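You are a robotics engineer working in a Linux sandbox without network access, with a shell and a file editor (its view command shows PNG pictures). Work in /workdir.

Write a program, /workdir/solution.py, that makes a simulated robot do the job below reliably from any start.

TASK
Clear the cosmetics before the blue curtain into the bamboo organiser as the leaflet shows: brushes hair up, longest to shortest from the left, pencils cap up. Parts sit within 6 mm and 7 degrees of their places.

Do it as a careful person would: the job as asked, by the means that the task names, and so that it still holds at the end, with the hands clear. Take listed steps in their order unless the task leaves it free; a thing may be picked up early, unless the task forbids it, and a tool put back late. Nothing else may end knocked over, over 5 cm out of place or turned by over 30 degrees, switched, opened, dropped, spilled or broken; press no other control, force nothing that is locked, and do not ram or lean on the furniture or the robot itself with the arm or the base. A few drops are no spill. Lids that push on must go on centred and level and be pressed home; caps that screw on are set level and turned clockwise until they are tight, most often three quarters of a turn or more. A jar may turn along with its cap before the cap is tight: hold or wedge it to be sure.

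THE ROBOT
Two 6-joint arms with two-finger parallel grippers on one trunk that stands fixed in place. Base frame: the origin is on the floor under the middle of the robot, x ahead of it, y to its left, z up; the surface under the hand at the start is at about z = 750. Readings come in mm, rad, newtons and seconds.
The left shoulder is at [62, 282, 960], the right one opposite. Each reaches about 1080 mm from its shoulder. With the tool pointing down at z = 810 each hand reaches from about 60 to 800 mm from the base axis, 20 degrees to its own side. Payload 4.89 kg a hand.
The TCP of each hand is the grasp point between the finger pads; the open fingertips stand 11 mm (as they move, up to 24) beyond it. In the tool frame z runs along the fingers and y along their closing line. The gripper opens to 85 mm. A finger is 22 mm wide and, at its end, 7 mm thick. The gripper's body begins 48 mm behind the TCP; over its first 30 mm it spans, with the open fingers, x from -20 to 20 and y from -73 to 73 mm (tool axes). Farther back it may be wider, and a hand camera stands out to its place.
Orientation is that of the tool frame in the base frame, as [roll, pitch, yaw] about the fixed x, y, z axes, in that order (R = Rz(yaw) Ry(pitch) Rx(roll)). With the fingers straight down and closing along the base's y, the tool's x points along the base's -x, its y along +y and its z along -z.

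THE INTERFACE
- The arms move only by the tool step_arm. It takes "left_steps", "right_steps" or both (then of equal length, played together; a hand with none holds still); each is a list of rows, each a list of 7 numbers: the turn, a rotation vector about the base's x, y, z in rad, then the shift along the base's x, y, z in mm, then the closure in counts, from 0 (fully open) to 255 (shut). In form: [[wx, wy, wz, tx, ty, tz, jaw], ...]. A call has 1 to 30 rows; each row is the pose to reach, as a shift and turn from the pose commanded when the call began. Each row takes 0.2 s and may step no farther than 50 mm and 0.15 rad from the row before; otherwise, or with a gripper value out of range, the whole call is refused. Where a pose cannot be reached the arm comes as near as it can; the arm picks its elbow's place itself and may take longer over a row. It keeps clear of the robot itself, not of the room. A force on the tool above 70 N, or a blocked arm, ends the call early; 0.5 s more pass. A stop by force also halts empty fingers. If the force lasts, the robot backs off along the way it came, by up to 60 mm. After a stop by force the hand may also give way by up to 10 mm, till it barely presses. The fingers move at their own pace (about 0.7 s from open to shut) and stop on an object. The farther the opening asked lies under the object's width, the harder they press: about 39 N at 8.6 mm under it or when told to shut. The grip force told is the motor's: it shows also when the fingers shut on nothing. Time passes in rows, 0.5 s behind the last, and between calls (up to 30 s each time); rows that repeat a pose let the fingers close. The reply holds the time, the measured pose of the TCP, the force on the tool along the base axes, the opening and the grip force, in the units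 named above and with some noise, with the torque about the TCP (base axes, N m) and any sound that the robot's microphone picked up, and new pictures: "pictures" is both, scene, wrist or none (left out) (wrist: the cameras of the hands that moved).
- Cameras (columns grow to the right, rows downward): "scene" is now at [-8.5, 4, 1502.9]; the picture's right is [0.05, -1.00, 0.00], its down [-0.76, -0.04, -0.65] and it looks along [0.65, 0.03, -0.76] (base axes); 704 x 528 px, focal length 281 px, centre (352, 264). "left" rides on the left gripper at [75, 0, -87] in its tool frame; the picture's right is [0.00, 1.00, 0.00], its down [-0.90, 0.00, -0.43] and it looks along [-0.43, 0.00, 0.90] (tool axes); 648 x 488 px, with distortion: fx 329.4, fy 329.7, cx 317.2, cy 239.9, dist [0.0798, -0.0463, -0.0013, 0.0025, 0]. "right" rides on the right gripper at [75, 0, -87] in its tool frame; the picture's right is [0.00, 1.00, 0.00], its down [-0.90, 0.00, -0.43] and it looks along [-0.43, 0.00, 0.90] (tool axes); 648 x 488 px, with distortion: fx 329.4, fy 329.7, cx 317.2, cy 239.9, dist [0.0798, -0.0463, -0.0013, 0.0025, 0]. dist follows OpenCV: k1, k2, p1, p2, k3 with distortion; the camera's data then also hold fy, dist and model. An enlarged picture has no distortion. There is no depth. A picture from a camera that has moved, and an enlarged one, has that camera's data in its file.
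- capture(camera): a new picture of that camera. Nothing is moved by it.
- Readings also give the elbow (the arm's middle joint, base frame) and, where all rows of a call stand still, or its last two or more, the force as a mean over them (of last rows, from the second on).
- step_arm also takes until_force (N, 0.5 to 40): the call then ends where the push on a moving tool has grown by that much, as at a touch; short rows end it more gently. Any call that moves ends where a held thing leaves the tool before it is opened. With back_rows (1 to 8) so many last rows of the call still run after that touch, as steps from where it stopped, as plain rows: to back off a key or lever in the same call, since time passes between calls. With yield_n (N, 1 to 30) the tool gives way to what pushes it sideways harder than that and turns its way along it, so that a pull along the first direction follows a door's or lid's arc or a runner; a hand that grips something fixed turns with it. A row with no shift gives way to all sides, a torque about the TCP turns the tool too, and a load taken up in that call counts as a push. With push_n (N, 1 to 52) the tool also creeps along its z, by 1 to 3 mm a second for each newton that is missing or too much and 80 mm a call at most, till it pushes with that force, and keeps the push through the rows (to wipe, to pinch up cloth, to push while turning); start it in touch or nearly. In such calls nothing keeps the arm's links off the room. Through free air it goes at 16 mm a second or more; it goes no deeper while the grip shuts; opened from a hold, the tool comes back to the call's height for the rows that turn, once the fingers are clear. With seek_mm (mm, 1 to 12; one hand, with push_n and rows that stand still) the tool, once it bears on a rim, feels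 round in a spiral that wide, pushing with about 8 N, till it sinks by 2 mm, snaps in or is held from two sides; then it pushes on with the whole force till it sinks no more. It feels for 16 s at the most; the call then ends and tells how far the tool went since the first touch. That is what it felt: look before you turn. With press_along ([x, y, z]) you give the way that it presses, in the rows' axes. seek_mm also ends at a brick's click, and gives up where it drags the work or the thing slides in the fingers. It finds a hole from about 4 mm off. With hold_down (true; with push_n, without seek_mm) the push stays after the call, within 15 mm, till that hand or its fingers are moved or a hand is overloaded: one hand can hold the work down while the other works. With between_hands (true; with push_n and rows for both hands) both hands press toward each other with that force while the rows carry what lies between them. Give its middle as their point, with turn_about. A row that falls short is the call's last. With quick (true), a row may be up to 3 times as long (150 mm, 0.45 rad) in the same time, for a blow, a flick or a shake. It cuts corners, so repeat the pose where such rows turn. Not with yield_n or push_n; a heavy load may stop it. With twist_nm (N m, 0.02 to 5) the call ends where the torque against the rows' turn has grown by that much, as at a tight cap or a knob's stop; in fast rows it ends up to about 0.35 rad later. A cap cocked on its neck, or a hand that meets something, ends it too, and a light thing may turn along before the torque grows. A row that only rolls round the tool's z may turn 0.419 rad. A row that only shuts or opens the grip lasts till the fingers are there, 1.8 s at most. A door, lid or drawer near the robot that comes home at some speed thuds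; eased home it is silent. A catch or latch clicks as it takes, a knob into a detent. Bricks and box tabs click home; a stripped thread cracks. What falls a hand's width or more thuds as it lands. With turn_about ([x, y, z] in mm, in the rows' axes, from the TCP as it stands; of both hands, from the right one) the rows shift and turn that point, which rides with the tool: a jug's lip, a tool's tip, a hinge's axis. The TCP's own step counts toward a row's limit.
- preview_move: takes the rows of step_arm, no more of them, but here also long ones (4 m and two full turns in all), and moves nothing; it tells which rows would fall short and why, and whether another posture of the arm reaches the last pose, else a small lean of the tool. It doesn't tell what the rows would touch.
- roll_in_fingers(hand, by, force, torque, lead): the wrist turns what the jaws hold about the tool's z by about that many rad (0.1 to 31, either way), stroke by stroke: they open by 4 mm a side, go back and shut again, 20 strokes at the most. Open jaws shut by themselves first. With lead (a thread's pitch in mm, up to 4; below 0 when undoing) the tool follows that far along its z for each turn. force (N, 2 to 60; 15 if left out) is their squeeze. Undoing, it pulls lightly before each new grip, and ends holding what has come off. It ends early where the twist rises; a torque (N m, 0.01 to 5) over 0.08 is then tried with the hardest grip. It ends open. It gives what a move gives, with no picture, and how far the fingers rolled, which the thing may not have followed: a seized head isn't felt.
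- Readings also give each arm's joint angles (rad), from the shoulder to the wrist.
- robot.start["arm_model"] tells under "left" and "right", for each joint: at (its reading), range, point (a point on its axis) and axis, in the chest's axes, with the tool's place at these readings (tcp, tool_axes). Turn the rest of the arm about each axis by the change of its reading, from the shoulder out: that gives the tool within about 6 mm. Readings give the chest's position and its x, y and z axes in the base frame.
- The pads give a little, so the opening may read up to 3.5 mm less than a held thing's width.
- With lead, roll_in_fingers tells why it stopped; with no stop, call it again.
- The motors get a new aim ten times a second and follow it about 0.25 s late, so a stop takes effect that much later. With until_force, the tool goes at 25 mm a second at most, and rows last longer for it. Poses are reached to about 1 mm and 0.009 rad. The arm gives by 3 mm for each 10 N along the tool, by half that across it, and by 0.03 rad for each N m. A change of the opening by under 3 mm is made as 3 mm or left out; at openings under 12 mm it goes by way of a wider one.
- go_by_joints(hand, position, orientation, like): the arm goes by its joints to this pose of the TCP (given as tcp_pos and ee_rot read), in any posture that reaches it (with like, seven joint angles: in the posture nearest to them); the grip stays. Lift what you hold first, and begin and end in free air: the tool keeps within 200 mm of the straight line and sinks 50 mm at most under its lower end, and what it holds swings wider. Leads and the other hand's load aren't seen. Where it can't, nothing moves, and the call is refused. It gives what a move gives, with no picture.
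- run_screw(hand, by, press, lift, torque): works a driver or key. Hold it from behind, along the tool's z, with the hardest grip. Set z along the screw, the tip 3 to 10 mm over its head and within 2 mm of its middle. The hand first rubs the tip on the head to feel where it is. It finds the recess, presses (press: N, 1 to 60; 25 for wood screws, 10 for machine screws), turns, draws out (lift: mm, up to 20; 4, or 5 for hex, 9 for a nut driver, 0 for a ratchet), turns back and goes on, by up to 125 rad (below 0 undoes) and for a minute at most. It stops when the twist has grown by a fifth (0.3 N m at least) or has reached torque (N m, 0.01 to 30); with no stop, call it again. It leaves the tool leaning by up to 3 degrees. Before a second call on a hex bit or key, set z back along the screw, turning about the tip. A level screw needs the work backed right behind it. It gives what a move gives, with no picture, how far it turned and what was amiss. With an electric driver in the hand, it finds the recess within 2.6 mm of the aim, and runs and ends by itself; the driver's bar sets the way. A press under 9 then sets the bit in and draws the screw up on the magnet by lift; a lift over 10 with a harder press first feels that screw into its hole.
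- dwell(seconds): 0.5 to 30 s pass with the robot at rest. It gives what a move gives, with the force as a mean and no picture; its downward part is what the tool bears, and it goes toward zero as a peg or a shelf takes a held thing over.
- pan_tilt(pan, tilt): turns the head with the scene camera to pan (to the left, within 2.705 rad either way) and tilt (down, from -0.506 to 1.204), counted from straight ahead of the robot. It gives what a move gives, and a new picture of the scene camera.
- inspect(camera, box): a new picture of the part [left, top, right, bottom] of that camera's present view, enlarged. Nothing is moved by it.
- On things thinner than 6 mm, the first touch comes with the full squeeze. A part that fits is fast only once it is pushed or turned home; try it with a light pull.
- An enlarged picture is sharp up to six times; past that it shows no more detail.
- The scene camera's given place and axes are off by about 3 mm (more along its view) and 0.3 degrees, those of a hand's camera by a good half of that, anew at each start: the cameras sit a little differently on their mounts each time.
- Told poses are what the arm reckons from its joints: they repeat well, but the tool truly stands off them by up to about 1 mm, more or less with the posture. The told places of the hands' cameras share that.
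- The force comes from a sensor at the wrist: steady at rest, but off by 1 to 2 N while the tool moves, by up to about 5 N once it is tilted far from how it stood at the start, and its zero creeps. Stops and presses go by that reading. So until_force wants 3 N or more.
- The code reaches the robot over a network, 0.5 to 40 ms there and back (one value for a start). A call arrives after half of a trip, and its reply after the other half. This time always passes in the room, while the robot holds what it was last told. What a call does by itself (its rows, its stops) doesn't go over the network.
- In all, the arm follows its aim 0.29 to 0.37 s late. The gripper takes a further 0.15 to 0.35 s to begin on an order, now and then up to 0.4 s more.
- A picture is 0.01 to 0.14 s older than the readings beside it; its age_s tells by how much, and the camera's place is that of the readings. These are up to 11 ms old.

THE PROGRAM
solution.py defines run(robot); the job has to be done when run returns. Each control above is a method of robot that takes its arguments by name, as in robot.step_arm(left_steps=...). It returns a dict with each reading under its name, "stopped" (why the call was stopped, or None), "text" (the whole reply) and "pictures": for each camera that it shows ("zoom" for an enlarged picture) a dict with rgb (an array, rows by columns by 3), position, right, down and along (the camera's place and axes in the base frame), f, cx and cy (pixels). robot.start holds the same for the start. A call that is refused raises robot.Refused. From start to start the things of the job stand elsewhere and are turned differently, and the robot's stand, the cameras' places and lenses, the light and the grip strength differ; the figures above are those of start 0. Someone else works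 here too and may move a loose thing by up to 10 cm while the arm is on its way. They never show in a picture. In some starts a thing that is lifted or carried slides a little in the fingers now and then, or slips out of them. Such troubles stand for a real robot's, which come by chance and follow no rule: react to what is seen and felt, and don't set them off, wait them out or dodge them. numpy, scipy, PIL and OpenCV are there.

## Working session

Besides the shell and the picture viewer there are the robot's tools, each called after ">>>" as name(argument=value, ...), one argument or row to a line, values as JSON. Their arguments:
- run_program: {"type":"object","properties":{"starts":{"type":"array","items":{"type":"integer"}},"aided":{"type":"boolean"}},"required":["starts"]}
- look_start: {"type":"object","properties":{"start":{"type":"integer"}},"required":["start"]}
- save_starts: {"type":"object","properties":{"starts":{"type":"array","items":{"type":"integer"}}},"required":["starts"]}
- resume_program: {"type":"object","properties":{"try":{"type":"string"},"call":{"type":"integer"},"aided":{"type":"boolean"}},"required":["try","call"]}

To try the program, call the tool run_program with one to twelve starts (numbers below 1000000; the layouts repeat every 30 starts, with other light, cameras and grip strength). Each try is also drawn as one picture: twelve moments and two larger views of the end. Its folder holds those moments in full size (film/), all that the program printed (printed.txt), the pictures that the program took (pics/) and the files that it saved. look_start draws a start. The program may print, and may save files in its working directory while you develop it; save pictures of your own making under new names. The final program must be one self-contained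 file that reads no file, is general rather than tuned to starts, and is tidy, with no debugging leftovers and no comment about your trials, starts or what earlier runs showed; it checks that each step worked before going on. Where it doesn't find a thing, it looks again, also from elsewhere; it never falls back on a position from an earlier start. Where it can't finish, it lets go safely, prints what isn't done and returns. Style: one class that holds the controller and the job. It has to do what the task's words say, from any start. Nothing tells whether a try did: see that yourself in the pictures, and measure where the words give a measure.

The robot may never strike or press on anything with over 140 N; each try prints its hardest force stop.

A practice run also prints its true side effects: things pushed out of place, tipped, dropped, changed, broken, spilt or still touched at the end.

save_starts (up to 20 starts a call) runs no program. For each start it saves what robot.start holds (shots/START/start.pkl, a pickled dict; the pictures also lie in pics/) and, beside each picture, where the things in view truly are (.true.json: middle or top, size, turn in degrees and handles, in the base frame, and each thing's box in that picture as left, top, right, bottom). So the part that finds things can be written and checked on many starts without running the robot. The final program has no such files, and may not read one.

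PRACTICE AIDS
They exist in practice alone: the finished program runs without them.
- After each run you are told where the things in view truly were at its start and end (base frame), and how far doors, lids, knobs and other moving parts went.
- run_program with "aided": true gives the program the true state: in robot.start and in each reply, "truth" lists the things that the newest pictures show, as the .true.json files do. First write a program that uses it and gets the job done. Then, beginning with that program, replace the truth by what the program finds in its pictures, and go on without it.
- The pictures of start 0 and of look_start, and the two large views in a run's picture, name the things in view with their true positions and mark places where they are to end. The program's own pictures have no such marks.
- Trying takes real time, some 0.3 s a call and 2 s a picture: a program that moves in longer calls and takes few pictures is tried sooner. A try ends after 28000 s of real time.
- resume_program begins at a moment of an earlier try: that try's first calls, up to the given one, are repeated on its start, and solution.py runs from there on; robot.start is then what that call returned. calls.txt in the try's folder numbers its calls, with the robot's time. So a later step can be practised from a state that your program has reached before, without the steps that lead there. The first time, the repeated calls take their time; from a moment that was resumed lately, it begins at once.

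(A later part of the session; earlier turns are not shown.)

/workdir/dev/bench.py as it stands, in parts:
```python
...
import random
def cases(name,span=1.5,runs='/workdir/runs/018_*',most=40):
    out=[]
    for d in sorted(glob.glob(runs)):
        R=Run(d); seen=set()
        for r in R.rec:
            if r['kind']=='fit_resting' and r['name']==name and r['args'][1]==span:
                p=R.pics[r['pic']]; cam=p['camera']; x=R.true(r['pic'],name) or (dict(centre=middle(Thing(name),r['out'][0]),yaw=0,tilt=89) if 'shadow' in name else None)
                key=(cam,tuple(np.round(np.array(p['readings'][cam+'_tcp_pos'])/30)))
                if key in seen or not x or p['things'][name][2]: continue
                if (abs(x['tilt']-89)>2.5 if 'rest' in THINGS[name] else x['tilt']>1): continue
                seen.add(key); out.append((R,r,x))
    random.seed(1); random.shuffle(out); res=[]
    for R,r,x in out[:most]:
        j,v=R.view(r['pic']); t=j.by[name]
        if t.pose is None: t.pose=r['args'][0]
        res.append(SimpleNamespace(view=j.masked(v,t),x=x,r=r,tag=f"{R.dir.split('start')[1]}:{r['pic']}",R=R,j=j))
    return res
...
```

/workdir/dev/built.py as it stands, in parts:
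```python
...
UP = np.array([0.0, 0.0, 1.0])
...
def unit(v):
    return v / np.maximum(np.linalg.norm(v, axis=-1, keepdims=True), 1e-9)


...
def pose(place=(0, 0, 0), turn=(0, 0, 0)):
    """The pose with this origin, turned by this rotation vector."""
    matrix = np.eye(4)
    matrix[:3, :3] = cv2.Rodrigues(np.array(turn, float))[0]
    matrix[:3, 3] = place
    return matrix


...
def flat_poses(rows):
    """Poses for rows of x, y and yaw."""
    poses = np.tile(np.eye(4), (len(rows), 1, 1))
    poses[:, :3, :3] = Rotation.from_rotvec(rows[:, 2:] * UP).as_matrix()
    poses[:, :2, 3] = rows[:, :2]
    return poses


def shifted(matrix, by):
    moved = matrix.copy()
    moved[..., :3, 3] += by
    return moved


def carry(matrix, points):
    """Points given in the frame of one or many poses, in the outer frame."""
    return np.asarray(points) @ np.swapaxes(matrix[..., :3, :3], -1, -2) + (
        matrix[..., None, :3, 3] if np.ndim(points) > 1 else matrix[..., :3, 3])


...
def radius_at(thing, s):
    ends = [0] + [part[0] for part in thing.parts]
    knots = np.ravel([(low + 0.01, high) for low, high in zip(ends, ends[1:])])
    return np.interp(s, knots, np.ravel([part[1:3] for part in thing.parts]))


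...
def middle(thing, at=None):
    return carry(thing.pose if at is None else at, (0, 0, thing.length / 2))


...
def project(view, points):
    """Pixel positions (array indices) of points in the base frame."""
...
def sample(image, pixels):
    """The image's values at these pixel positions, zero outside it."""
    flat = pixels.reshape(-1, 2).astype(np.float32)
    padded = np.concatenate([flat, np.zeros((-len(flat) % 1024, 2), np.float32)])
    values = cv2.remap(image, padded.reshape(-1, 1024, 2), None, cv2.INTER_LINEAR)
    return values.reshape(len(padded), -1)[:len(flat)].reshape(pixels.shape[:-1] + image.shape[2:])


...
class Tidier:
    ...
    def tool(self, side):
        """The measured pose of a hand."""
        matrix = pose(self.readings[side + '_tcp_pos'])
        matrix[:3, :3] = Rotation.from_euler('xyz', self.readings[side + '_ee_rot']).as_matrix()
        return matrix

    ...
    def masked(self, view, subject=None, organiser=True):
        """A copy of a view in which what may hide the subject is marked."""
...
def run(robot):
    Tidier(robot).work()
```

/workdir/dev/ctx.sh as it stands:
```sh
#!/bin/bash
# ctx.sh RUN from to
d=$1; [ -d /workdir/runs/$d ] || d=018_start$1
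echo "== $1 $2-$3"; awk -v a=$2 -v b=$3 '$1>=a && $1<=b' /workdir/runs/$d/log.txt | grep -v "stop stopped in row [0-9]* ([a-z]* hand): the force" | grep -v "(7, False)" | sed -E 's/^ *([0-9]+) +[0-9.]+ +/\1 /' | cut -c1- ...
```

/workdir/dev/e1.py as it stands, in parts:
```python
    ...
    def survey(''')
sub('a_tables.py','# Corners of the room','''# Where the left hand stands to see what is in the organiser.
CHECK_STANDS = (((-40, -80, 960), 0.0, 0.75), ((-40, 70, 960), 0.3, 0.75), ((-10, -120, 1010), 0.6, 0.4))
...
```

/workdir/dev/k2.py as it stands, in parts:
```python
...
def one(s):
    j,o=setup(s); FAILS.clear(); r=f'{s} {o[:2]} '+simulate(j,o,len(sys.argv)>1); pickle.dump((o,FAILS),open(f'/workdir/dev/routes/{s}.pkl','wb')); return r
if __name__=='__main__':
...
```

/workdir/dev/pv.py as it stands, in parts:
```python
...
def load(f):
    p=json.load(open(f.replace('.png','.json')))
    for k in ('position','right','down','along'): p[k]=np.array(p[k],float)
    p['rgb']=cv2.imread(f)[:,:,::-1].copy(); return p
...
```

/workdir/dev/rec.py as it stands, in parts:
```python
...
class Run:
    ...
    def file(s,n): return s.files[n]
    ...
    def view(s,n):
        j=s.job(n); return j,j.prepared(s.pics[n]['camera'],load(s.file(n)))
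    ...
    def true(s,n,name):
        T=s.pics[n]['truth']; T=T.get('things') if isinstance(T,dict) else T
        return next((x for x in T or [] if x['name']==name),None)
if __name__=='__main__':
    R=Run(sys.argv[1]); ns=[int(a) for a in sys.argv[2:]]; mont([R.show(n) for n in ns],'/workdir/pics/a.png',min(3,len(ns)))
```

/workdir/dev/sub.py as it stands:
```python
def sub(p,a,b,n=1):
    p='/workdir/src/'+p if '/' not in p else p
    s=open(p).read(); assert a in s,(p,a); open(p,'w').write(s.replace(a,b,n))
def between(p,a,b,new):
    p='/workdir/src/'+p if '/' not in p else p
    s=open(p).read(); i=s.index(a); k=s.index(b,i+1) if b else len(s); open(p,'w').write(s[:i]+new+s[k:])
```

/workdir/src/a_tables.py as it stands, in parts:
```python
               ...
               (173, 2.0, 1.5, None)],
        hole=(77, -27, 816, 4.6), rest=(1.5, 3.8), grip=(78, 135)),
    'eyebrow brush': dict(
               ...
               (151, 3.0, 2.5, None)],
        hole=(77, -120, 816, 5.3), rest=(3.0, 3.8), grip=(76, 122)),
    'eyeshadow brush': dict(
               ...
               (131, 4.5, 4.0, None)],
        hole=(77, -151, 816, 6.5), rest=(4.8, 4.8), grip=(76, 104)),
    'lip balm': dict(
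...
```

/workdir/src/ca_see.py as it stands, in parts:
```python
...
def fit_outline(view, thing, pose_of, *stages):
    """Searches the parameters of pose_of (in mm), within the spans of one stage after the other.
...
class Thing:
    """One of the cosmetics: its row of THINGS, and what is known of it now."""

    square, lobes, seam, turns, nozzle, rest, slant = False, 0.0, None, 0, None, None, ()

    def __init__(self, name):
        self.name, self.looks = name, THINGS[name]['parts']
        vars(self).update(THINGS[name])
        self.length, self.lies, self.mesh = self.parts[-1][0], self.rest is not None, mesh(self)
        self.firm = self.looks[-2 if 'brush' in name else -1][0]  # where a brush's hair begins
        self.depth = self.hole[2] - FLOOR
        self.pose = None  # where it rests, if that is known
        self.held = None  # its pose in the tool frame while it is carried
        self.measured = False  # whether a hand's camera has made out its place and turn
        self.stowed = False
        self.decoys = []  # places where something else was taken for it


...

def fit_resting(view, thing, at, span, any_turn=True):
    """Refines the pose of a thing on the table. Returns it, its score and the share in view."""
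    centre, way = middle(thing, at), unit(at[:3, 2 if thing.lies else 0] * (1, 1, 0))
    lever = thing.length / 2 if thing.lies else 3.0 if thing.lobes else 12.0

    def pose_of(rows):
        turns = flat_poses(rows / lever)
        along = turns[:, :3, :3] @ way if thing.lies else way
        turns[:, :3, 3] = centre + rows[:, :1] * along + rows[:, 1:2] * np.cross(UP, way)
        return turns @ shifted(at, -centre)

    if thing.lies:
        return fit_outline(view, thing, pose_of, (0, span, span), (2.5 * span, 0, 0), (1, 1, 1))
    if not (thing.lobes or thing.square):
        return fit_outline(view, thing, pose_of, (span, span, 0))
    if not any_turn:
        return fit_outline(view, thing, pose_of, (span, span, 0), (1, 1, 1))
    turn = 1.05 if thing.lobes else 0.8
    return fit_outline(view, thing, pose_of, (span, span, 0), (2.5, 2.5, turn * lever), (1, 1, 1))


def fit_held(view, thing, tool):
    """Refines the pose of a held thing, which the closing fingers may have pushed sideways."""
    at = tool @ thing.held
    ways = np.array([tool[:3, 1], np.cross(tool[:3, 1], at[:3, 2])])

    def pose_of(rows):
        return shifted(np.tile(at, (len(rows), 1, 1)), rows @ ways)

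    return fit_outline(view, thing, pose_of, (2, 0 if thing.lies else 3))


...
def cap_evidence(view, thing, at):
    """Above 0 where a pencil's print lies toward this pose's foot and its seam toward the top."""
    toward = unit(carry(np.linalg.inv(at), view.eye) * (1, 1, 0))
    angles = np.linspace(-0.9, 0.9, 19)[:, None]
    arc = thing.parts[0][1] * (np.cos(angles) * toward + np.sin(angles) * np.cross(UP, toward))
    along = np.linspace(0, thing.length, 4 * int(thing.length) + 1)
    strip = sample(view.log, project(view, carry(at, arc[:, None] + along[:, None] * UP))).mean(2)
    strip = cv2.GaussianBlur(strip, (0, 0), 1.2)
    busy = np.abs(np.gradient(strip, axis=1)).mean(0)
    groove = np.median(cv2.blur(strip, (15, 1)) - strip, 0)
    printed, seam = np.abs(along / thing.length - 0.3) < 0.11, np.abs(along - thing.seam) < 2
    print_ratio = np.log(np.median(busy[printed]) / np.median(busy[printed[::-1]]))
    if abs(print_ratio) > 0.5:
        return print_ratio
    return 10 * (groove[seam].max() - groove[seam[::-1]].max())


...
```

```bash
cd /workdir && dev/ctx.sh 019_start72 436 680 180 | grep -v "(1.5, False)" | cut -c1-175 | head -120
```

```text
== 019_start72 436-680
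436 nozzle_turn lotion pump bottle -0.025
436 WITHDRAW lotion pump bottle None w 85.2 24.7
436 PLAN face cream jar -> ('face cream jar', 'left', 'room 7.1 gap 85', array([696.5, -71.9, 790. , -49.7,  -0. ,   0. ]), None) 0.1s
438 fit_resting face cream jar (8, False) d [-0.6  0.1  0. ] score 0.77 share 0.90 true-est [ 0.1  1.8 -4.5] tilt 0 yaw -70.0
442 feel (4.5, 4.0) False left to go [ 0.5 -0.1  0. ] F [-0.8  0.5  0.9]
443 GRASP face cream jar True w 72.5 24.7
444 stop stopped in row 10 (left hand): the held thing left the tool; the comma [] [-0.2  0.1  0.5] 20.9
444 INSERT face cream jar False w 20.9 24.7
446 LOSE face cream jar
446 LAY_DOWN face cream jar None w 0.0 24.7
446 PUT_ASIDE face cream jar None w 0.0 24.7
452 fit_resting cleansing balm jar (3, False) d [-2.2 -3.6  0. ] score 0.36 share 1.00 true-est [ 4.1 -6.  -9.5] tilt 0 yaw -95.0
452 fit_resting foundation bottle (3, False) d [-1.6  2.5 -0. ] score 0.16 share 1.00 true-est [ -3.1  42.5 -15. ] tilt 90 yaw 96.0
452 LOSE foundation bottle
452 search 1 found ['face cream jar', 'foundation bottle'] missing []
454 fit_resting foundation bottle (8, True) d [3.5 2.7 0. ] score 0.47 share 1.00 true-est [  7.3  -0.  -15. ] tilt 90 yaw 96.0
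455 fit_resting face cream jar (8, True) d [-2.3  0.7  0. ] score 0.82 share 0.87 true-est [-1.1  1.5 -4.5] tilt 0 yaw -38.0
458 fit_resting foundation bottle (8, True) d [-8.1  2.6  0. ] score 0.45 share 1.00 true-est [ 18.9  -1.2 -15. ] tilt 90 yaw 96.0
458 fit_resting foundation bottle (8, True) d [-0.2  0.2  0. ] score 0.46 share 1.00 true-est [ 19.   -1.5 -15. ] tilt 90 yaw 96.0
462 fit_resting foundation bottle (8, True) d [ 9.6 -3.3  0. ] score 0.44 share 1.00 true-est [  2.    6.6 -15. ] tilt 90 yaw 96.0
462 fit_resting foundation bottle (8, True) d [ 0.2 -0.2  0. ] score 0.44 share 1.00 true-est [  1.8   6.8 -15. ] tilt 90 yaw 96.0
466 fit_resting foundation bottle (8, True) d [-3.7  0.4  0. ] score 0.46 share 1.00 true-est [ 14.8   1.4 -15. ] tilt 90 yaw 96.0
467 SURVEY  None w 85.2 85.2
467 PLAN face cream jar -> ('face cream jar', 'left', 'room 6.4 gap 85', array([687.1, -83.8, 790. , -49.7,  -0. ,   0. ]), None) 0.1s
469 fit_resting face cream jar (8, False) d [-1.   0.5  0. ] score 0.79 share 0.87 true-est [-0.1  1.3 -4.5] tilt 0 yaw -38.0
470 fit_resting foundation bottle (3, False) d [ 2.8 -1.4  0. ] score 0.24 share 0.89 true-est [  8.5   4.  -15. ] tilt 90 yaw 96.0
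470 LOSE foundation bottle
470 GRASP face cream jar False w 85.2 85.2
477 fit_resting cleansing balm jar (3, False) d [-2.8 -4.   0. ] score 0.41 share 0.83 true-est [ 4.5 -5.4 -9.5] tilt 0 yaw -95.0
477 search 1 found ['foundation bottle'] missing []
479 fit_resting foundation bottle (8, True) d [1.3 2.3 0. ] score 0.45 share 1.00 true-est [  9.7   0.3 -15. ] tilt 90 yaw 96.0
482 fit_resting foundation bottle (8, True) d [-8.8  2.3  0. ] score 0.44 share 1.00 true-est [ 19.6  -1.1 -15. ] tilt 90 yaw 96.0
482 fit_resting foundation bottle (8, True) d [ 0.2  0.  -0. ] score 0.44 share 1.00 true-est [ 19.4  -1.1 -15. ] tilt 90 yaw 96.0
486 fit_resting foundation bottle (8, True) d [ 9.1 -3.7  0. ] score 0.43 share 1.00 true-est [  2.7   7.3 -15. ] tilt 90 yaw 96.0
486 fit_resting foundation bottle (8, True) d [ 0.2  0.  -0. ] score 0.43 share 1.00 true-est [  2.5   7.3 -15. ] tilt 90 yaw 96.0
490 fit_resting foundation bottle (8, True) d [-3.7  0.2 -0. ] score 0.48 share 1.00 true-est [ 14.9   1.7 -15. ] tilt 90 yaw 96.0
491 SURVEY  None w 85.2 85.2
491 PLAN face cream jar -> ('face cream jar', 'left', 'room 6.0 gap 85', array([686.5, -83.8, 790. ,  69.6,  -0. ,   0. ]), None) 0.1s
493 fit_resting face cream jar (8, False) d [0.6 0.6 0. ] score 0.77 share 0.64 true-est [-1.1  1.1 -4.5] tilt 0 yaw -38.0
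494 fit_resting foundation bottle (3, False) d [4.8 4.2 0. ] score 0.28 share 1.00 true-est [  5.9  -1.1 -15. ] tilt 90 yaw 96.0
494 LOSE foundation bottle
494 GRASP face cream jar False w 85.2 85.2
501 fit_resting cleansing balm jar (3, False) d [-1.7 -4.2  0. ] score 0.40 share 0.84 true-est [ 3.4 -5.6 -9.5] tilt 0 yaw -95.0
501 search 1 found [] missing ['foundation bottle']
508 scan found []
508 search 3 found [] missing ['foundation bottle']
508 SURVEY  None w 85.2 85.2
508 PLAN face cream jar -> ('face cream jar', 'left', 'room 8.0 gap 85', array([687.1, -83. , 790. , -79.6,  -0. ,   0. ]), None) 0.1s
512 fit_resting face cream jar (8, False) d [-1.  -0.5  0. ] score 0.80 share 0.87 true-est [-0.1  1.5 -4.5] tilt 0 yaw -38.0
516 feel (4.5, 4.0) False left to go [-0.3 -0.2 -0.4] F [-0.7  0.2  0.9]
517 GRASP face cream jar True w 72.7 85.2
521 fit_held face cream jar () d [-2.   1.1 -0. ] score 0.64 share 0.82 true-est [-0.4  1.8 -4.6] tilt 1 yaw 52.0
521 organiser [0.3 0.3 0. ] yaw -2.1 sup 1.00 [562.8 363.1  -0.5]
523 feel (1.2, 4.0) False left to go [ 0.1 -0.2  0.1] F [-0.4  0.3 -1.5]
524 feel (4.0, 7.0) False left to go [-0.2 -0.3 -0.1] F [-0.5  0.2 -1.1]
525 feel (0.8, 3.0) True left to go [-0.4 -0.3 12.4] F [-0.9 -0.1 -1.4]
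526 RELEASE face cream jar foot [-0.4 -0.3  4.4] lean [-0.   0.1]
526 INSERT face cream jar True w 81.1 85.2
528 fit_resting face cream jar (2.5, False) d [-0.6 -0.8 -0. ] score 0.69 share 1.00 true-est [-0.6  2.4 -4. ] tilt 0 yaw 52.0
528 fit_leaning face cream jar () d [-0.6 -0.8 -0. ] score 0.69 share 1.00 true-est [-0.6  2.4 -4. ] tilt 0 yaw 52.0
528 WITHDRAW face cream jar None w 81.1 85.2
528 PLAN cleansing balm jar -> ('cleansing balm jar', 'left', 'room 8.0 gap 85', array([ 698. , -144.9,  786. ,   29.8,    0. ,   -0. ]), None) 0.1s
531 fit_resting cleansing balm jar (8, False) d [ -1.  -11.1   0. ] score 0.80 share 0.91 true-est [ 0.6  0.7 -9.5] tilt 0 yaw -95.0
531 fit_resting cleansing balm jar (8, False) d [ 0.1 -0.6  0. ] score 0.83 share 0.92 true-est [ 0.3  1.3 -9.5] tilt 0 yaw -95.0
532 GRASP cleansing balm jar False w 85.2 85.2
534 fit_resting cleansing balm jar (8, True) d [0.2 0.4 0. ] score 0.87 share 0.88 true-est [ 0.2  1.  -9.5] tilt 0 yaw -95.0
535 PLAN cleansing balm jar -> ('cleansing balm jar', 'left', 'room 8.0 gap 85', array([ 700.7, -156.4,  786. ,   59.7,   -0. ,    0. ]), None) 0.1s
537 fit_resting cleansing balm jar (8, False) d [0.2 0.  0. ] score 0.83 share 0.79 true-est [ 0.1  1.3 -9.5] tilt 0 yaw -95.0
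541 feel (4.5, 4.0) False left to go [-0.2 -0.2  0.1] F [-0.6  0.3  0.7]
542 GRASP cleansing balm jar True w 72.7 85.2
546 fit_held cleansing balm jar () d [ 1.3  0.4 -0. ] score 0.53 share 0.74 true-est [ 0.2  1.  -9.3] tilt 0 yaw 174.0
546 organiser [-0.3  0.   0. ] yaw -0.2 sup 0.98 [562.5 363.1  -0.5]
548 feel (1.2, 4.0) False left to go [-0.1 -0.2 -0.1] F [-0.5 -0.1 -0.4]
549 feel (4.0, 7.0) False left to go [-0.2 -0.1 -0.5] F [-0.4 -0.2 -0.4]
550 feel (0.8, 3.0) True left to go [-0.2 -0.2  9.4] F [-0.3 -0.1  0.9]
551 RELEASE cleansing balm jar foot [-0.3 -0.2  1.4] lean [0. 0.]
551 INSERT cleansing balm jar True w 83.5 85.2
553 fit_resting cleansing balm jar (2.5, False) d [0.3 0.8 0. ] score 0.82 share 1.00 true-est [-0.3  1.1 -9. ] tilt 0 yaw 174.0
553 fit_leaning cleansing balm jar () d [0.3 0.8 0. ] score 0.82 share 1.00 true-est [-0.3  1.1 -9. ] tilt 0 yaw 174.0
553 WITHDRAW cleansing balm jar None w 83.5 85.2
553 PLAN face powder jar -> ('face powder jar', 'left', 'room 8.0 gap 75', array([ 676. , -217.9,  787. ,    0. ,   -0. ,    0. ]), None) 0.1s
556 fit_resting face powder jar (8, False) d [-0.4 -0.7  0. ] score 0.76 share 1.00 true-est [ 0.3  1.6 -4.2] tilt 0 yaw -101.0
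560 feel (4.5, 4.0) False left to go [-1.   0.1 -0.5] F [-0.7  0.4  0.4]
561 GRASP face powder jar True w 61.7 85.2
564 fit_held face powder jar () d [ 0.1 -1.2 -0. ] score 0.56 share 0.65 true-est [-0.1  1.4 -3.9] tilt 0 yaw -61.0
564 organiser [0.3 0.6 0. ] yaw -3.2 sup 0.93 [562.8 363.7  -0.5]
566 feel (1.2, 4.0) False left to go [-0.8 -0.1 -0.7] F [-0.2 -0.2  0.2]
567 feel (4.0, 7.0) False left to go [ 0.2 -0.  -0.2] F [-0.9  0.1 -0.8]
568 feel (0.8, 3.0) True left to go [ 0.6 -0.1  8.9] F [-1.  -0.2  0.9]
569 RELEASE face powder jar foot [ 0.5 -0.   0.9] lean [ 0.1 -0.2]
569 INSERT face powder jar True w 70.3 85.2
571 fit_resting face powder jar (2.5, False) d [ 0.7 -0.1  0. ] score 0.68 share 1.00 true-est [-0.2  1.3 -3.7] tilt 0 yaw -61.0
571 fit_leaning face powder jar () d [ 0.7 -0.1  0. ] score 0.68 share 1.00 true-est [-0.2  1.3 -3.7] tilt 0 yaw -61.0
571 WITHDRAW face powder jar None w 70.3 85.2
577 search 1 found ['foundation bottle'] missing []
579 fit_resting foundation bottle (8, True) d [ 5.  -1.3  0. ] score 0.47 share 1.00 true-est [  6.2   4.  -15. ] tilt 90 yaw 96.0
582 fit_resting foundation bottle (8, True) d [-7.9  2.3  0. ] score 0.45 share 1.00 true-est [ 18.8  -0.5 -15. ] tilt 90 yaw 96.0
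582 fit_resting foundation bottle (8, True) d [ 0. -0.  0.] score 0.45 share 1.00 true-est [ 18.8  -0.5 -15. ] tilt 90 yaw 96.0
586 fit_resting foundation bottle (8, True) d [10. -3.  0.] score 0.45 share 1.00 true-est [  1.4   6.2 -15. ] tilt 90 yaw 96.0
586 fit_resting foundation bottle (8, True) d [-0.  0.  0.] score 0.45 share 1.00 true-est [  1.4   6.2 -15. ] tilt 90 yaw 96.0
590 fit_resting foundation bottle (8, True) d [-3.3  0.   0. ] score 0.46 share 1.00 true-est [ 14.4   2.1 -15. ] tilt 90 yaw 96.0
591 SURVEY  None w 85.2 85.2
593 fit_resting foundation bottle (8, True) d [3.8 2.3 0. ] score 0.47 share 1.00 true-est [  7.2   0.4 -15. ] tilt 90 yaw 96.0
596 fit_resting foundation bottle (8, True) d [-8.1  3.3  0. ] score 0.45 share 1.00 true-est [ 19.   -1.5 -15. ] tilt 90 yaw 96.0
596 fit_resting foundation bottle (8, True) d [0.2 0.  0. ] score 0.45 share 1.00 true-est [ 18.8  -1.4 -15. ] tilt 90 yaw 96.0
600 fit_resting foundation bottle (8, True) d [ 9.5 -3.5  0. ] score 0.43 share 1.00 true-est [  1.9   6.6 -15. ] tilt 90 yaw 96.0
600 fit_resting foundation bottle (8, True) d [ 0. -0.  0.] score 0.43 share 1.00 true-est [  1.9   6.6 -15. ] tilt 90 yaw 96.0
604 fit_resting foundation bottle (8, True) d [-3.7  0.7  0. ] score 0.46 share 1.00 true-est [ 14.8   1.4 -15. ] tilt 90 yaw 96.0
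605 PLAN foundation bottle -> ('foundation bottle', 'left', 'room 8.0 gap 48', array([675.9,  23.6, 792. ,  -4.5,   0. ,   0. ]), None) 0.0s
607 fit_resting foundation bottle (8, True) d [-6.5 -2.2  0. ] score 0.46 share 1.00 true-est [ 17.8   4.  -15. ] tilt 90 yaw 96.0
608 GRASP foundation bottle False w 85.2 85.2
610 fit_resting foundation bottle (8, True) d [0.8 2.7 0. ] score 0.46 share 1.00 true-est [ 10.1  -0.2 -15. ] tilt 90 yaw 96.0
613 fit_resting foundation bottle (8, True) d [-8.1  2.8  0. ] score 0.44 share 1.00 true-est [ 19.  -1. -15.] tilt 90 yaw 96.0
613 fit_resting foundation bottle (8, True) d [-0.2  0.2  0. ] score 0.45 share 1.00 true-est [ 19.1  -1.3 -15. ] tilt 90 yaw 96.0
617 fit_resting foundation bottle (8, True) d [ 9.3 -3.3  0. ] score 0.43 share 1.00 true-est [  2.1   6.4 -15. ] tilt 90 yaw 96.0
617 fit_resting foundation bottle (8, True) d [0.5 0.5 0. ] score 0.43 share 1.00 true-est [  1.6   5.9 -15. ] tilt 90 yaw 96.0
621 fit_resting foundation bottle (8, True) d [-3.5  0.   0. ] score 0.46 share 1.00 true-est [ 14.6   2.1 -15. ] tilt 90 yaw 96.0
622 PLAN foundation bottle -> ('foundation bottle', 'left', 'room 8.0 gap 48', array([675.9,  23.6, 792. ,  85. ,  -0. ,   0. ]), None) 0.0s
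624 fit_resting foundation bottle (8, True) d [ 9.3 -7.3  0. ] score 0.44 share 1.00 true-est [  2.5  10.4 -15. ] tilt 90 yaw 96.0
```

```bash
cd /workdir && dev/ctx.sh 019_start64 151 186 180; dev/ctx.sh 019_start71 193 218 180;  dev/ctx.sh 019_start74 187 210 180; dev/ctx.sh 019_start71 265 272; dev/ctx.sh 019_start62 99 107; dev/ctx.sh 019_start62 232 241
```

```text
== 019_start64 151-186
151 fit_leaning eyebrow brush () d [ 0.  -0.5 -0. ] score 0.78 share 1.00 true-est [0.4 0.1 0.6] tilt 0 yaw -179.0
151 WITHDRAW eyebrow brush None w 18.0 85.2
151 PLAN blush brush -> ('blush brush', 'right', 'room 6.0 gap 25', array([ 754.6, -393.6,  777.1,  -20.4,   17.1,    0. ]), array([ 601.7, -155.5,  757. ])) 0.2s
154 fit_resting blush brush (8, False) d [0.  0.2 0.7] score 0.82 share 0.73 true-est [-1.3  1.   0. ] tilt 89 yaw 159.0
155 fit_resting blush brush (1.5, False) d [-0.   0.  -0.1] score 0.77 share 0.73 true-est [-1.2  1.   0. ] tilt 89 yaw 159.0
158 feel (4.5, 4.0) False left to go [ 1.6 -0.6  4.4] F [-0.3  0.6  0.6]
159 stop stopped in row 13 (right hand): the arm was blocked (forearm on someth [] [-0.2  0.7 -0.1] 25.7
159 feel (0.8,) True left to go [ 5.6 -2.  25.1] F [-0.2  0.7 -0.1]
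161 GRASP blush brush False w 18.0 25.7
165 search 1 found [] missing []
167 fit_resting blush brush (8, True) d [-0.   0.  -1.1] score 0.84 share 1.00 true-est [-0.1  0.6  0. ] tilt 89 yaw 159.0
168 fit_resting blush brush (1.5, False) d [ 0.  -0.1  0.3] score 0.79 share 1.00 true-est [-0.3  0.8  0. ] tilt 89 yaw 159.0
168 SURVEY  None w 18.0 84.9
168 PLAN blush brush -> ('blush brush', 'right', 'room 5.8 gap 25', array([ 754.3, -393.4,  777.1,  -20.4,   17.1,    0. ]), array([ 601.7, -155.5,  757. ])) 0.2s
170 fit_resting blush brush (8, False) d [0.  0.2 0.7] score 0.82 share 0.73 true-est [-1.   0.8  0. ] tilt 89 yaw 159.0
171 fit_resting blush brush (1.5, False) d [0.  0.  0.1] score 0.76 share 0.74 true-est [-1.1  0.8  0. ] tilt 89 yaw 159.0
174 feel (4.5, 4.0) False left to go [ 2.  -0.   4.5] F [-0.2  0.9  0.8]
175 stop stopped in row 13 (right hand): the arm was blocked (forearm on someth [] [-0.2  1.2  0. ] 24.8
175 feel (0.8,) True left to go [ 5.3 -2.4 24.6] F [-0.2  1.2  0. ]
177 GRASP blush brush False w 18.0 24.8
181 search 1 found [] missing []
183 fit_resting blush brush (8, True) d [-0.  -0.  -0.9] score 0.84 share 1.00 true-est [-0.3  0.5  0. ] tilt 89 yaw 159.0
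184 fit_resting blush brush (1.5, False) d [-0.  -0.3 -0.1] score 0.79 share 1.00 true-est [-0.1  0.8  0. ] tilt 89 yaw 159.0
184 SURVEY  None w 18.0 85.2
184 PLAN blush brush -> ('face powder jar', 'right', 'room 6.4 gap 75', array([ 725. , -316.5,  787. ,   29.8,    0. ,   -0. ]), array([ 641.7, -180.5,  773.2])) 0.6s
186 fit_resting face powder jar (8, False) d [1. 0. 0.] score 0.70 share 0.90 true-est [ 0.   0.5 -4.2] tilt 0 yaw -100.0
== 019_start71 193-218
193 fit_leaning blush brush () d [-0.  -0.1 -0. ] score 0.66 share 1.00 true-est [-0.2 -1.2  0.4] tilt 0 yaw -151.0
193 WITHDRAW blush brush None w 21.6 25.2
193 PLAN lip brush -> ('lip brush', 'left', 'room 8.0 gap 17', array([ 596. , -327.8,  776.3,  -49.7,    8.5,    0. ]), array([561.8,  45.3, 753.4])) 0.1s
196 fit_resting lip brush (8, False) d [0.  0.3 0.9] score 0.66 share 1.00 true-est [ 0.3 -0.2 -0.4] tilt 89 yaw 130.0
197 fit_resting lip brush (1.5, False) d [-0.  -0.2 -0.3] score 0.71 share 1.00 true-est [ 0.6 -0.3 -0.4] tilt 89 yaw 130.0
200 feel (4.5, 4.0) False left to go [ 0.2 -0.1 -0.3] F [0.2 0.1 1. ]
201 feel (0.8,) True left to go [-0.3 -0.1  3.1] F [0.  0.4 1. ]
205 not at left [ 0.1  0.9 -5. ] [ 595.7 -329.   850.7  -49.5    8.7   -0. ]
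205 GRASP lip brush False w 16.8 25.2
212 search 1 found [] missing []
215 fit_resting lip brush (8, True) d [-0.  -3.1 -0. ] score 0.64 share 1.00 true-est [-0.  -0.3  0.6] tilt 89 yaw -141.0
216 fit_resting lip brush (1.5, False) d [-0.  -0.1 -0.6] score 0.68 share 1.00 true-est [ 0.5 -0.8  0.6] tilt 89 yaw -141.0
216 SURVEY  None w 85.3 25.2
216 PLAN lip brush -> ('lip brush', 'left', 'room 8.0 gap 17', array([ 572. , -303.9,  774.9,  -49.9,   -0. ,    0. ]), array([561.8,  45.3, 753.4])) 0.1s
218 fit_resting lip brush (8, False) d [ 0.  -0.6  0.6] score 0.63 share 1.00 true-est [ 0.7 -0.1  0.6] tilt 89 yaw -141.0
== 019_start74 187-210
187 fit_leaning blush brush () d [ 0.  -0.1 -0. ] score 0.70 share 1.00 true-est [1.3 0.2 0.2] tilt 0 yaw -150.0
187 WITHDRAW blush brush None w 21.6 25.2
187 PLAN lip brush -> ('lip brush', 'left', 'room 8.0 gap 17', array([ 626.7, -317.9,  776.3,  -17.6,    8.5,    0. ]), array([581.3, -30.6, 753.4])) 0.1s
189 fit_resting lip brush (8, False) d [ 0.  -0.   1.2] score 0.67 share 1.00 true-est [-0.5  1.3 -0.4] tilt 89 yaw 162.0
190 fit_resting lip brush (1.5, False) d [-0.  -0.  -0.4] score 0.73 share 1.00 true-est [-0.1  1.2 -0.4] tilt 89 yaw 162.0
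193 feel (4.5, 4.0) False left to go [-0.2 -0.2 -0.1] F [ 0.  -0.2 -0.2]
194 feel (0.8,) True left to go [-0.2 -0.2  3.4] F [-0.1 -0.7  0.5]
198 GRASP lip brush False w 16.8 25.2
205 fit_resting lip brush (3, False) d [-0.  -4.4 -0.9] score 0.42 share 1.00 true-est [-0.9 -2.9  0.6] tilt 89 yaw -110.0
205 search 1 found [] missing []
207 fit_resting lip brush (8, True) d [-0.  -7.8 -0.8] score 0.68 share 1.00 true-est [-0.1  0.4  0.6] tilt 89 yaw -110.0
207 fit_resting lip brush (8, True) d [0. 0. 0.] score 0.68 share 1.00 true-est [-0.1  0.4  0.6] tilt 89 yaw -110.0
208 fit_resting lip brush (1.5, False) d [ 0.  -0.4  0. ] score 0.70 share 1.00 true-est [0.1 0.8 0.6] tilt 89 yaw -110.0
208 SURVEY  None w 85.2 25.2
208 PLAN lip brush -> ('lip brush', 'left', 'room 8.0 gap 17', array([ 634.7, -329. ,  777.1,  159.2,  -17.1,    0. ]), array([581.3, -30.6, 753.4])) 0.1s
== 019_start71 265-272
265 LAY_DOWN eyeshadow brush None w 19.5 25.2
265 PLAN eyeshadow brush -> ('eyeshadow brush', 'left', 'room 8.0 gap 20', array([624.7,  45.3, 777.2,   0. , -20.5,   0. ]), None) 0.5s
267 fit_resting eyeshadow brush (8, False) d [-0.   0.1  0.5] score 0.75 share 1.00 
268 fit_resting eyeshadow brush (1.5, False) d [-0.   0.2  0.2] score 0.71 share 1.00 
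268 GRASP eyeshadow brush False w 85.3 25.2
270 fit_resting eyeshadow brush (8, True) d [-0.   0.3 -8.1] score 0.72 share 1.00 
270 fit_resting eyeshadow brush (8, True) d [0. 0. 0.] score 0.72 share 1.00 
271 fit_resting eyeshadow brush (1.5, False) d [-0.  -0.1 -0.2] score 0.70 share 1.00 
271 PLAN eyeshadow brush -> ('eyeshadow brush', 'left', 'room 8.0 gap 20', array([625.3,  45.7, 777.2,  -0.1, -20.5,   0. ]), None) 0.3s
== 019_start62 99-107
99 fit_leaning powder brush () d [-0.   0.4 -0. ] score 0.68 share 1.00 true-est [ 3.  -0.6 -0.9] tilt 4 yaw -180.0
99 WITHDRAW powder brush None w 20.0 85.3
99 PLAN eyeliner brush -> ('eyeliner brush', 'left', 'room 8.0 gap 16', array([713.8,  18.9, 776.3, 137.5,   8.5,   0. ]), array([ 741.5, -154.6,  752.6])) 0.2s
102 fit_resting eyeliner brush (8, False) d [ 0.2 -0.6 16.1] score 0.67 share 0.77 true-est [ 19.8 -18.4   0.4] tilt 89 yaw -37.0
102 fit_resting eyeliner brush (8, False) d [ 0.1 -0.1  7.6] score 0.65 share 0.84 true-est [ 25.4 -23.5   0.4] tilt 89 yaw -37.0
102 fit_resting eyeliner brush (8, False) d [ 0.  -0.   0.1] score 0.65 share 0.84 true-est [ 25.5 -23.6   0.4] tilt 89 yaw -37.0
103 fit_resting eyeliner brush (1.5, False) d [0.  0.3 0.2] score 0.64 share 0.85 true-est [ 25.8 -23.5   0.4] tilt 89 yaw -37.0
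103 GRASP eyeliner brush False w 84.8 85.3
106 fit_resting eyeliner brush (8, True) d [ -0.3   0.3 -20.4] score 0.65 share 0.97 true-est [10.7 -9.7  0.4] tilt 89 yaw -37.0
106 fit_resting eyeliner brush (8, True) d [-0.1 -0.  -3.9] score 0.69 share 0.97 true-est [ 7.7 -7.1  0.4] tilt 89 yaw -37.0
107 fit_resting eyeliner brush (1.5, False) d [ 0.  -0.   0.1] score 0.68 share 1.00 true-est [ 7.8 -7.2  0.4] tilt 89 yaw -37.0
107 PLAN eyeliner brush -> ('eyeliner brush', 'left', 'room 8.0 gap 16', array([714.1,  18.8, 776.3, -41.5,  -8.5,   0. ]), array([ 741.5, -154.6,  752.6])) 0.2s
== 019_start62 232-241
232 LAY_DOWN lip brush None w 21.6 17.3
232 PLAN lip brush -> ('lip brush', 'left', 'room 8.0 gap 17', array([ 652.7,  -94.8,  777.2, -119.4,  -28.5,    0. ]), None) 0.6s
237 fit_resting lip brush (8, False) d [-0.   0.8 -0.3] score 0.68 share 1.00 true-est [-0.3  0.8 -0.4] tilt 89 yaw 60.0
238 fit_resting lip brush (1.5, False) d [-0.  -0.8 -0.1] score 0.69 share 1.00 true-est [ 0.3  0.3 -0.4] tilt 89 yaw 60.0
238 GRASP lip brush False w 85.3 17.3
240 fit_resting lip brush (8, True) d [-0.   0.7 -9.3] score 0.68 share 1.00 true-est [ 0.1 -0.3 -0.4] tilt 89 yaw 60.0
240 fit_resting lip brush (8, True) d [-0.  0. -0.] score 0.68 share 1.00 true-est [ 0.1 -0.3 -0.4] tilt 89 yaw 60.0
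241 fit_resting lip brush (1.5, False) d [ 0.  -0.8  0.7] score 0.72 share 1.00 true-est [ 1.2 -0.1 -0.4] tilt 89 yaw 60.0
241 PLAN lip brush -> ('lip brush', 'left', 'room 8.0 gap 17', array([ 636.4, -121.9,  777.2, -119. ,  -28.5,    0. ]), None) 0.7s
```

```bash
cd /workdir && cat > dev/b1.py <<'EOF'
# strips along the black brushes at their true poses, from close views
from rec import *
D=[]
for d in sorted(glob.glob('runs/019_*')+glob.glob('runs/018_*')):
    R=Run(d); seen=set()
    for r in R.rec:
        if r['kind']=='fit_resting' and r['args'][1]==1.5 and r['name'] in('eyeliner brush','lip brush','eyeshadow brush') and r['pic'] in R.pics:
            n=r['pic']; j,v=R.view(n); t=j.by[r['name']]; x=R.true(n,t.name); at=r['out'][0]; off=None
            if t.stowed: continue
            if x:
                e=np.array(x['centre'])-middle(t,at); off=e@at[:3,2]
                if np.linalg.norm(e-off*at[:3,2])>4: continue
            D.append(dict(run=d,n=n,name=t.name,at=at,off=off,start=r['args'][0],top=j.tool(R.pics[n]['camera'])[2,3]>990))
pickle.dump(D,open('dev/black.pkl','wb'))
rows=[]
for name in('eyeliner brush','lip brush','eyeshadow brush'):
    L=[d for d in D if d['name']==name]; print(name,len(L),[None if d['off'] is None else round(d['off']) for d in L])
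    col=[]
    for d in L[::max(1,len(L)//16)][:16]:
        R=Run(d['run']); j,v=R.view(d['n']); at=d['at']; y=unit(np.cross(UP,at[:3,2]))
        S,Y=np.meshgrid(np.arange(-15,190,1/3),np.arange(-8,8,1/3)); P=carry(at,(0,0,d['off'] or 0))+S[...,None]*at[:3,2]+Y[...,None]*y
        im=sample(R.im(d['n'],.5),project(v,P)); cv2.putText(im,f"{d['run'][-2:]}:{d['n']}",(0,10),0,.35,(0,255,255)); col.append(im)
    rows.append(np.vstack(col))
cv2.imwrite('pics/a.png',np.hstack(rows))
EOF
export OMP_NUM_THREADS=1; python3 dev/b1.py
```

```text
eyeliner brush 57 [-2, -2, -1, -1, 0, 0, -2, -2, -2, -2, -1, -2, -1, -2, -2, -2, 0, -2, -2, -1, -2, -1, -2, -1, 0, -2, -2, -1, -1, -11, -35, -11, -10, -9, -10, -8, -7, -6, -9, -9, -10, -9, -10, -11, -10, -9, -9, -8, -7, -7, -10, -9, -11, -9, -10, -10, 0]
lip brush 73 [1, 0, 1, 1, 1, 0, -5, 2, 1, 2, 1, 1, 0, -1, 0, 0, -1, 1, 0, 1, 1, 1, 3, 0, 1, 0, 0, -1, 1, -1, 1, 0, 0, 0, 0, 0, 0, -1, 0, -1, -2, 0, 1, 0, 0, -1, -1, -1, 0, -1, 0, 0, -1, -3, 1, 1, 1, 1, -4, 0, -1, 0, 0, 0, 0, 0, 0, 1, 1, 0, 0, -1, -3]
eyeshadow brush 74 [None, None, None, None, None, None, None, None, None, None, None, None, None, None, None, None, None, None, None, None, None, None, None, 1, None, None, 0, None, None, None, None, None, None, None, None, None, None, None, 0, None, None, None, None, None, 0, None, None, None, None, None, None, None, None, None, None, None, None, None, None, None, None, None, None, None, None, None, 0, 0, None, None, None, None, None, None]
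```

View /workdir/pics/a.png

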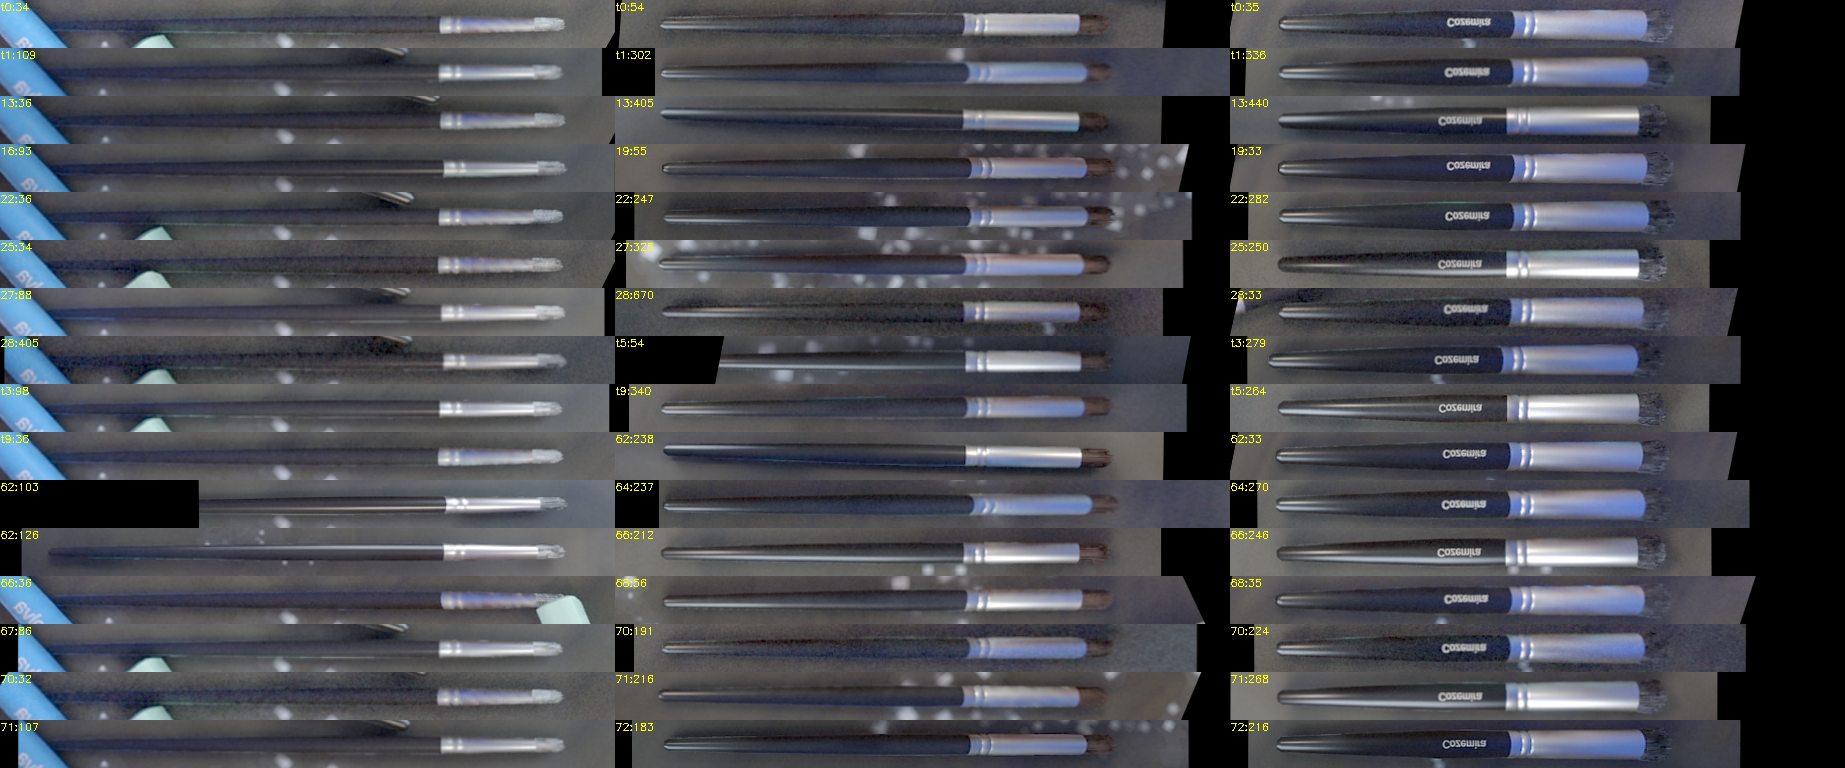

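```bash
cd /workdir && cat > /tmp/e3.py <<'EOF'
import sys; sys.path.append('/workdir/dev')
from sub import *
between('ca_see.py','def fit_resting','def fit_held','''def skin(view, thing, at, along, radius):
    """The pixels of the side of a stick that faces the camera: rows across it, columns along it."""
    toward = unit(carry(np.linalg.inv(at), view.eye) * (1, 1, 0))
    angles = np.linspace(-0.9, 0.9, 19)[:, None]
    arc = radius * (np.cos(angles) * toward + np.sin(angles) * np.cross(UP, toward))
    return project(view, carry(at, arc[:, None] + along[:, None] * UP))


def ferrule_shift(view, thing, at, reach):
    """How far beyond its place in this pose a black brush's bright ferrule begins; 0 if unseen."""
    shifts = np.arange(-reach - 20, reach + 20, 0.25)
    pixels = skin(view, thing, at, thing.ferrule + shifts, radius_at(thing, thing.ferrule))
    free = sample(view.free, pixels).min(0) > 0.99
    light = np.where(free, sample(view.log, pixels).mean((0, 2)), np.nan)
    steps = np.zeros(len(shifts))
    for count in 12, 80:
        steps += np.convolve(light, np.repeat((1, -1), count) / count, 'same')
    steps = np.nan_to_num(steps) * (np.abs(shifts) < reach)
    return shifts[steps.argmax()] if steps.max() > 0.8 else 0.0


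def fit_resting(view, thing, at, span, any_turn=True):
    """Refines the pose of a thing on the table. Returns it, its score and the share in view."""
    centre, way = middle(thing, at), unit(at[:3, 2 if thing.lies else 0] * (1, 1, 0))
    lever = thing.length / 2 if thing.lies else 3.0 if thing.lobes else 12.0

    def pose_of(rows):
        turns = flat_poses(rows / lever)
        along = turns[:, :3, :3] @ way if thing.lies else way
        turns[:, :3, 3] = centre + rows[:, :1] * along + rows[:, 1:2] * np.cross(UP, way)
        return turns @ shifted(at, -centre)

    if thing.ferrule:
        at = fit_outline(view, thing, pose_of, (0, span, span))[0]
        way = unit(at[:3, 2] * (1, 1, 0))
        at = shifted(at, way * ferrule_shift(view, thing, at, 5 * span))
        centre = middle(thing, at)
        return fit_outline(view, thing, pose_of, (0, 1.5, 1.5))
    if thing.lies:
        return fit_outline(view, thing, pose_of, (0, span, span), (2.5 * span, 0, 0), (1, 1, 1))
    if not (thing.lobes or thing.square):
        return fit_outline(view, thing, pose_of, (span, span, 0))
    if not any_turn:
        return fit_outline(view, thing, pose_of, (span, span, 0), (1, 1, 1))
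    turn = 1.05 if thing.lobes else 0.8
    return fit_outline(view, thing, pose_of, (span, span, 0), (2.5, 2.5, turn * lever), (1, 1, 1))


''')
between('ca_see.py','    toward = unit(carry(np.linalg.inv(at), view.eye) * (1, 1, 0))\n    angles = np.linspace(-0.9, 0.9, 19)[:, None]\n    arc = thing.parts','    strip = cv2.GaussianBlur','''    along = np.linspace(0, thing.length, 4 * int(thing.length) + 1)
    strip = sample(view.log, skin(view, thing, at, along, thing.parts[0][1])).mean(2)
''')
sub('ca_see.py',"square, lobes, seam, turns, nozzle, rest, slant = False, 0.0, None, 0, None, None, ()",
"square, lobes, turns, slant = False, 0.0, 0, ()\n    rest = seam = ferrule = nozzle = None")
sub('a_tables.py',"grip=(78, 135))","grip=(78, 135), ferrule=131)")
sub('a_tables.py',"grip=(76, 122))","grip=(76, 122), ferrule=100.5)")
sub('a_tables.py',"grip=(76, 104))","grip=(76, 104), ferrule=76.5)")
EOF
python3 /tmp/e3.py; cat > dev/b2.py <<'EOF'
from rec import *
D=pickle.load(open('dev/black.pkl','rb')); rng=np.random.default_rng(0)
def one(run):
    R=Run(run); out=[]
    for d in D:
        if d['run']!=run: continue
        j,z=R.view(d['n']); t=j.by[d['name']]; true=d['at']@pose((0,0,d['off'] or 0))
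        p=max(n for n in R.pics if n<d['n'] and not R.file(n).endswith('zoom.png')); v=R.view(p)[1]
        start=shifted(true,unit(true[:3,2]*(1,1,0))*rng.uniform(-15,15)+np.r_[rng.uniform(-3,3,2),0])
        a,s,sh=fit_resting(j.masked(v,t),t,start,8); b,s2,_=fit_resting(j.masked(z,t),t,a,1.5)
        e=lambda at:(middle(t,true)-middle(t,at))@true[:3,2]
        out.append((d['name'],d['off'] is not None,e(a),e(b),s,s2,run[-2:],d['n']))
    return out
if __name__=='__main__':
    from multiprocessing import Pool
    O=sum(Pool(2).map(one,sorted({d['run'] for d in D})),[])
    for name in('eyeliner brush','lip brush','eyeshadow brush'):
        L=[o for o in O if o[0]==name]; a=np.array([o[2:6] for o in L]); print(name,np.median(a,0),a.std(0),a[:,2:].min(0),[(o[6],o[7],round(o[2]),round(o[3])) for o in L if abs(o[3])>3])
EOF
export OMP_NUM_THREADS=1; time python3 dev/b2.py
```

```text
eyeliner brush [-0.62 -0.77  0.62  0.65] [4.11 3.83 0.04 0.04] [0.52 0.54] [('t1', 36, -14, -14), ('22', 36, 13, 13), ('22', 98, -8, -8), ('27', 31, 11, 11), ('t5', 34, -9, -9), ('67', 34, -11, -11), ('74', 34, -8, -8), ('74', 100, 4, 4)]
lip brush [-0.11 -0.42  0.66  0.7 ] [1.36 1.06 0.05 0.05] [0.52 0.42] [('13', 390, 6, 6)]
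eyeshadow brush [-0.06 -0.27  0.68  0.71] [0.97 0.95 0.04 0.03] [0.61 0.62] [('77', 217, 3, 3)]
real	0m12.244s
user	0m18.595s
sys	0m1.137s
```

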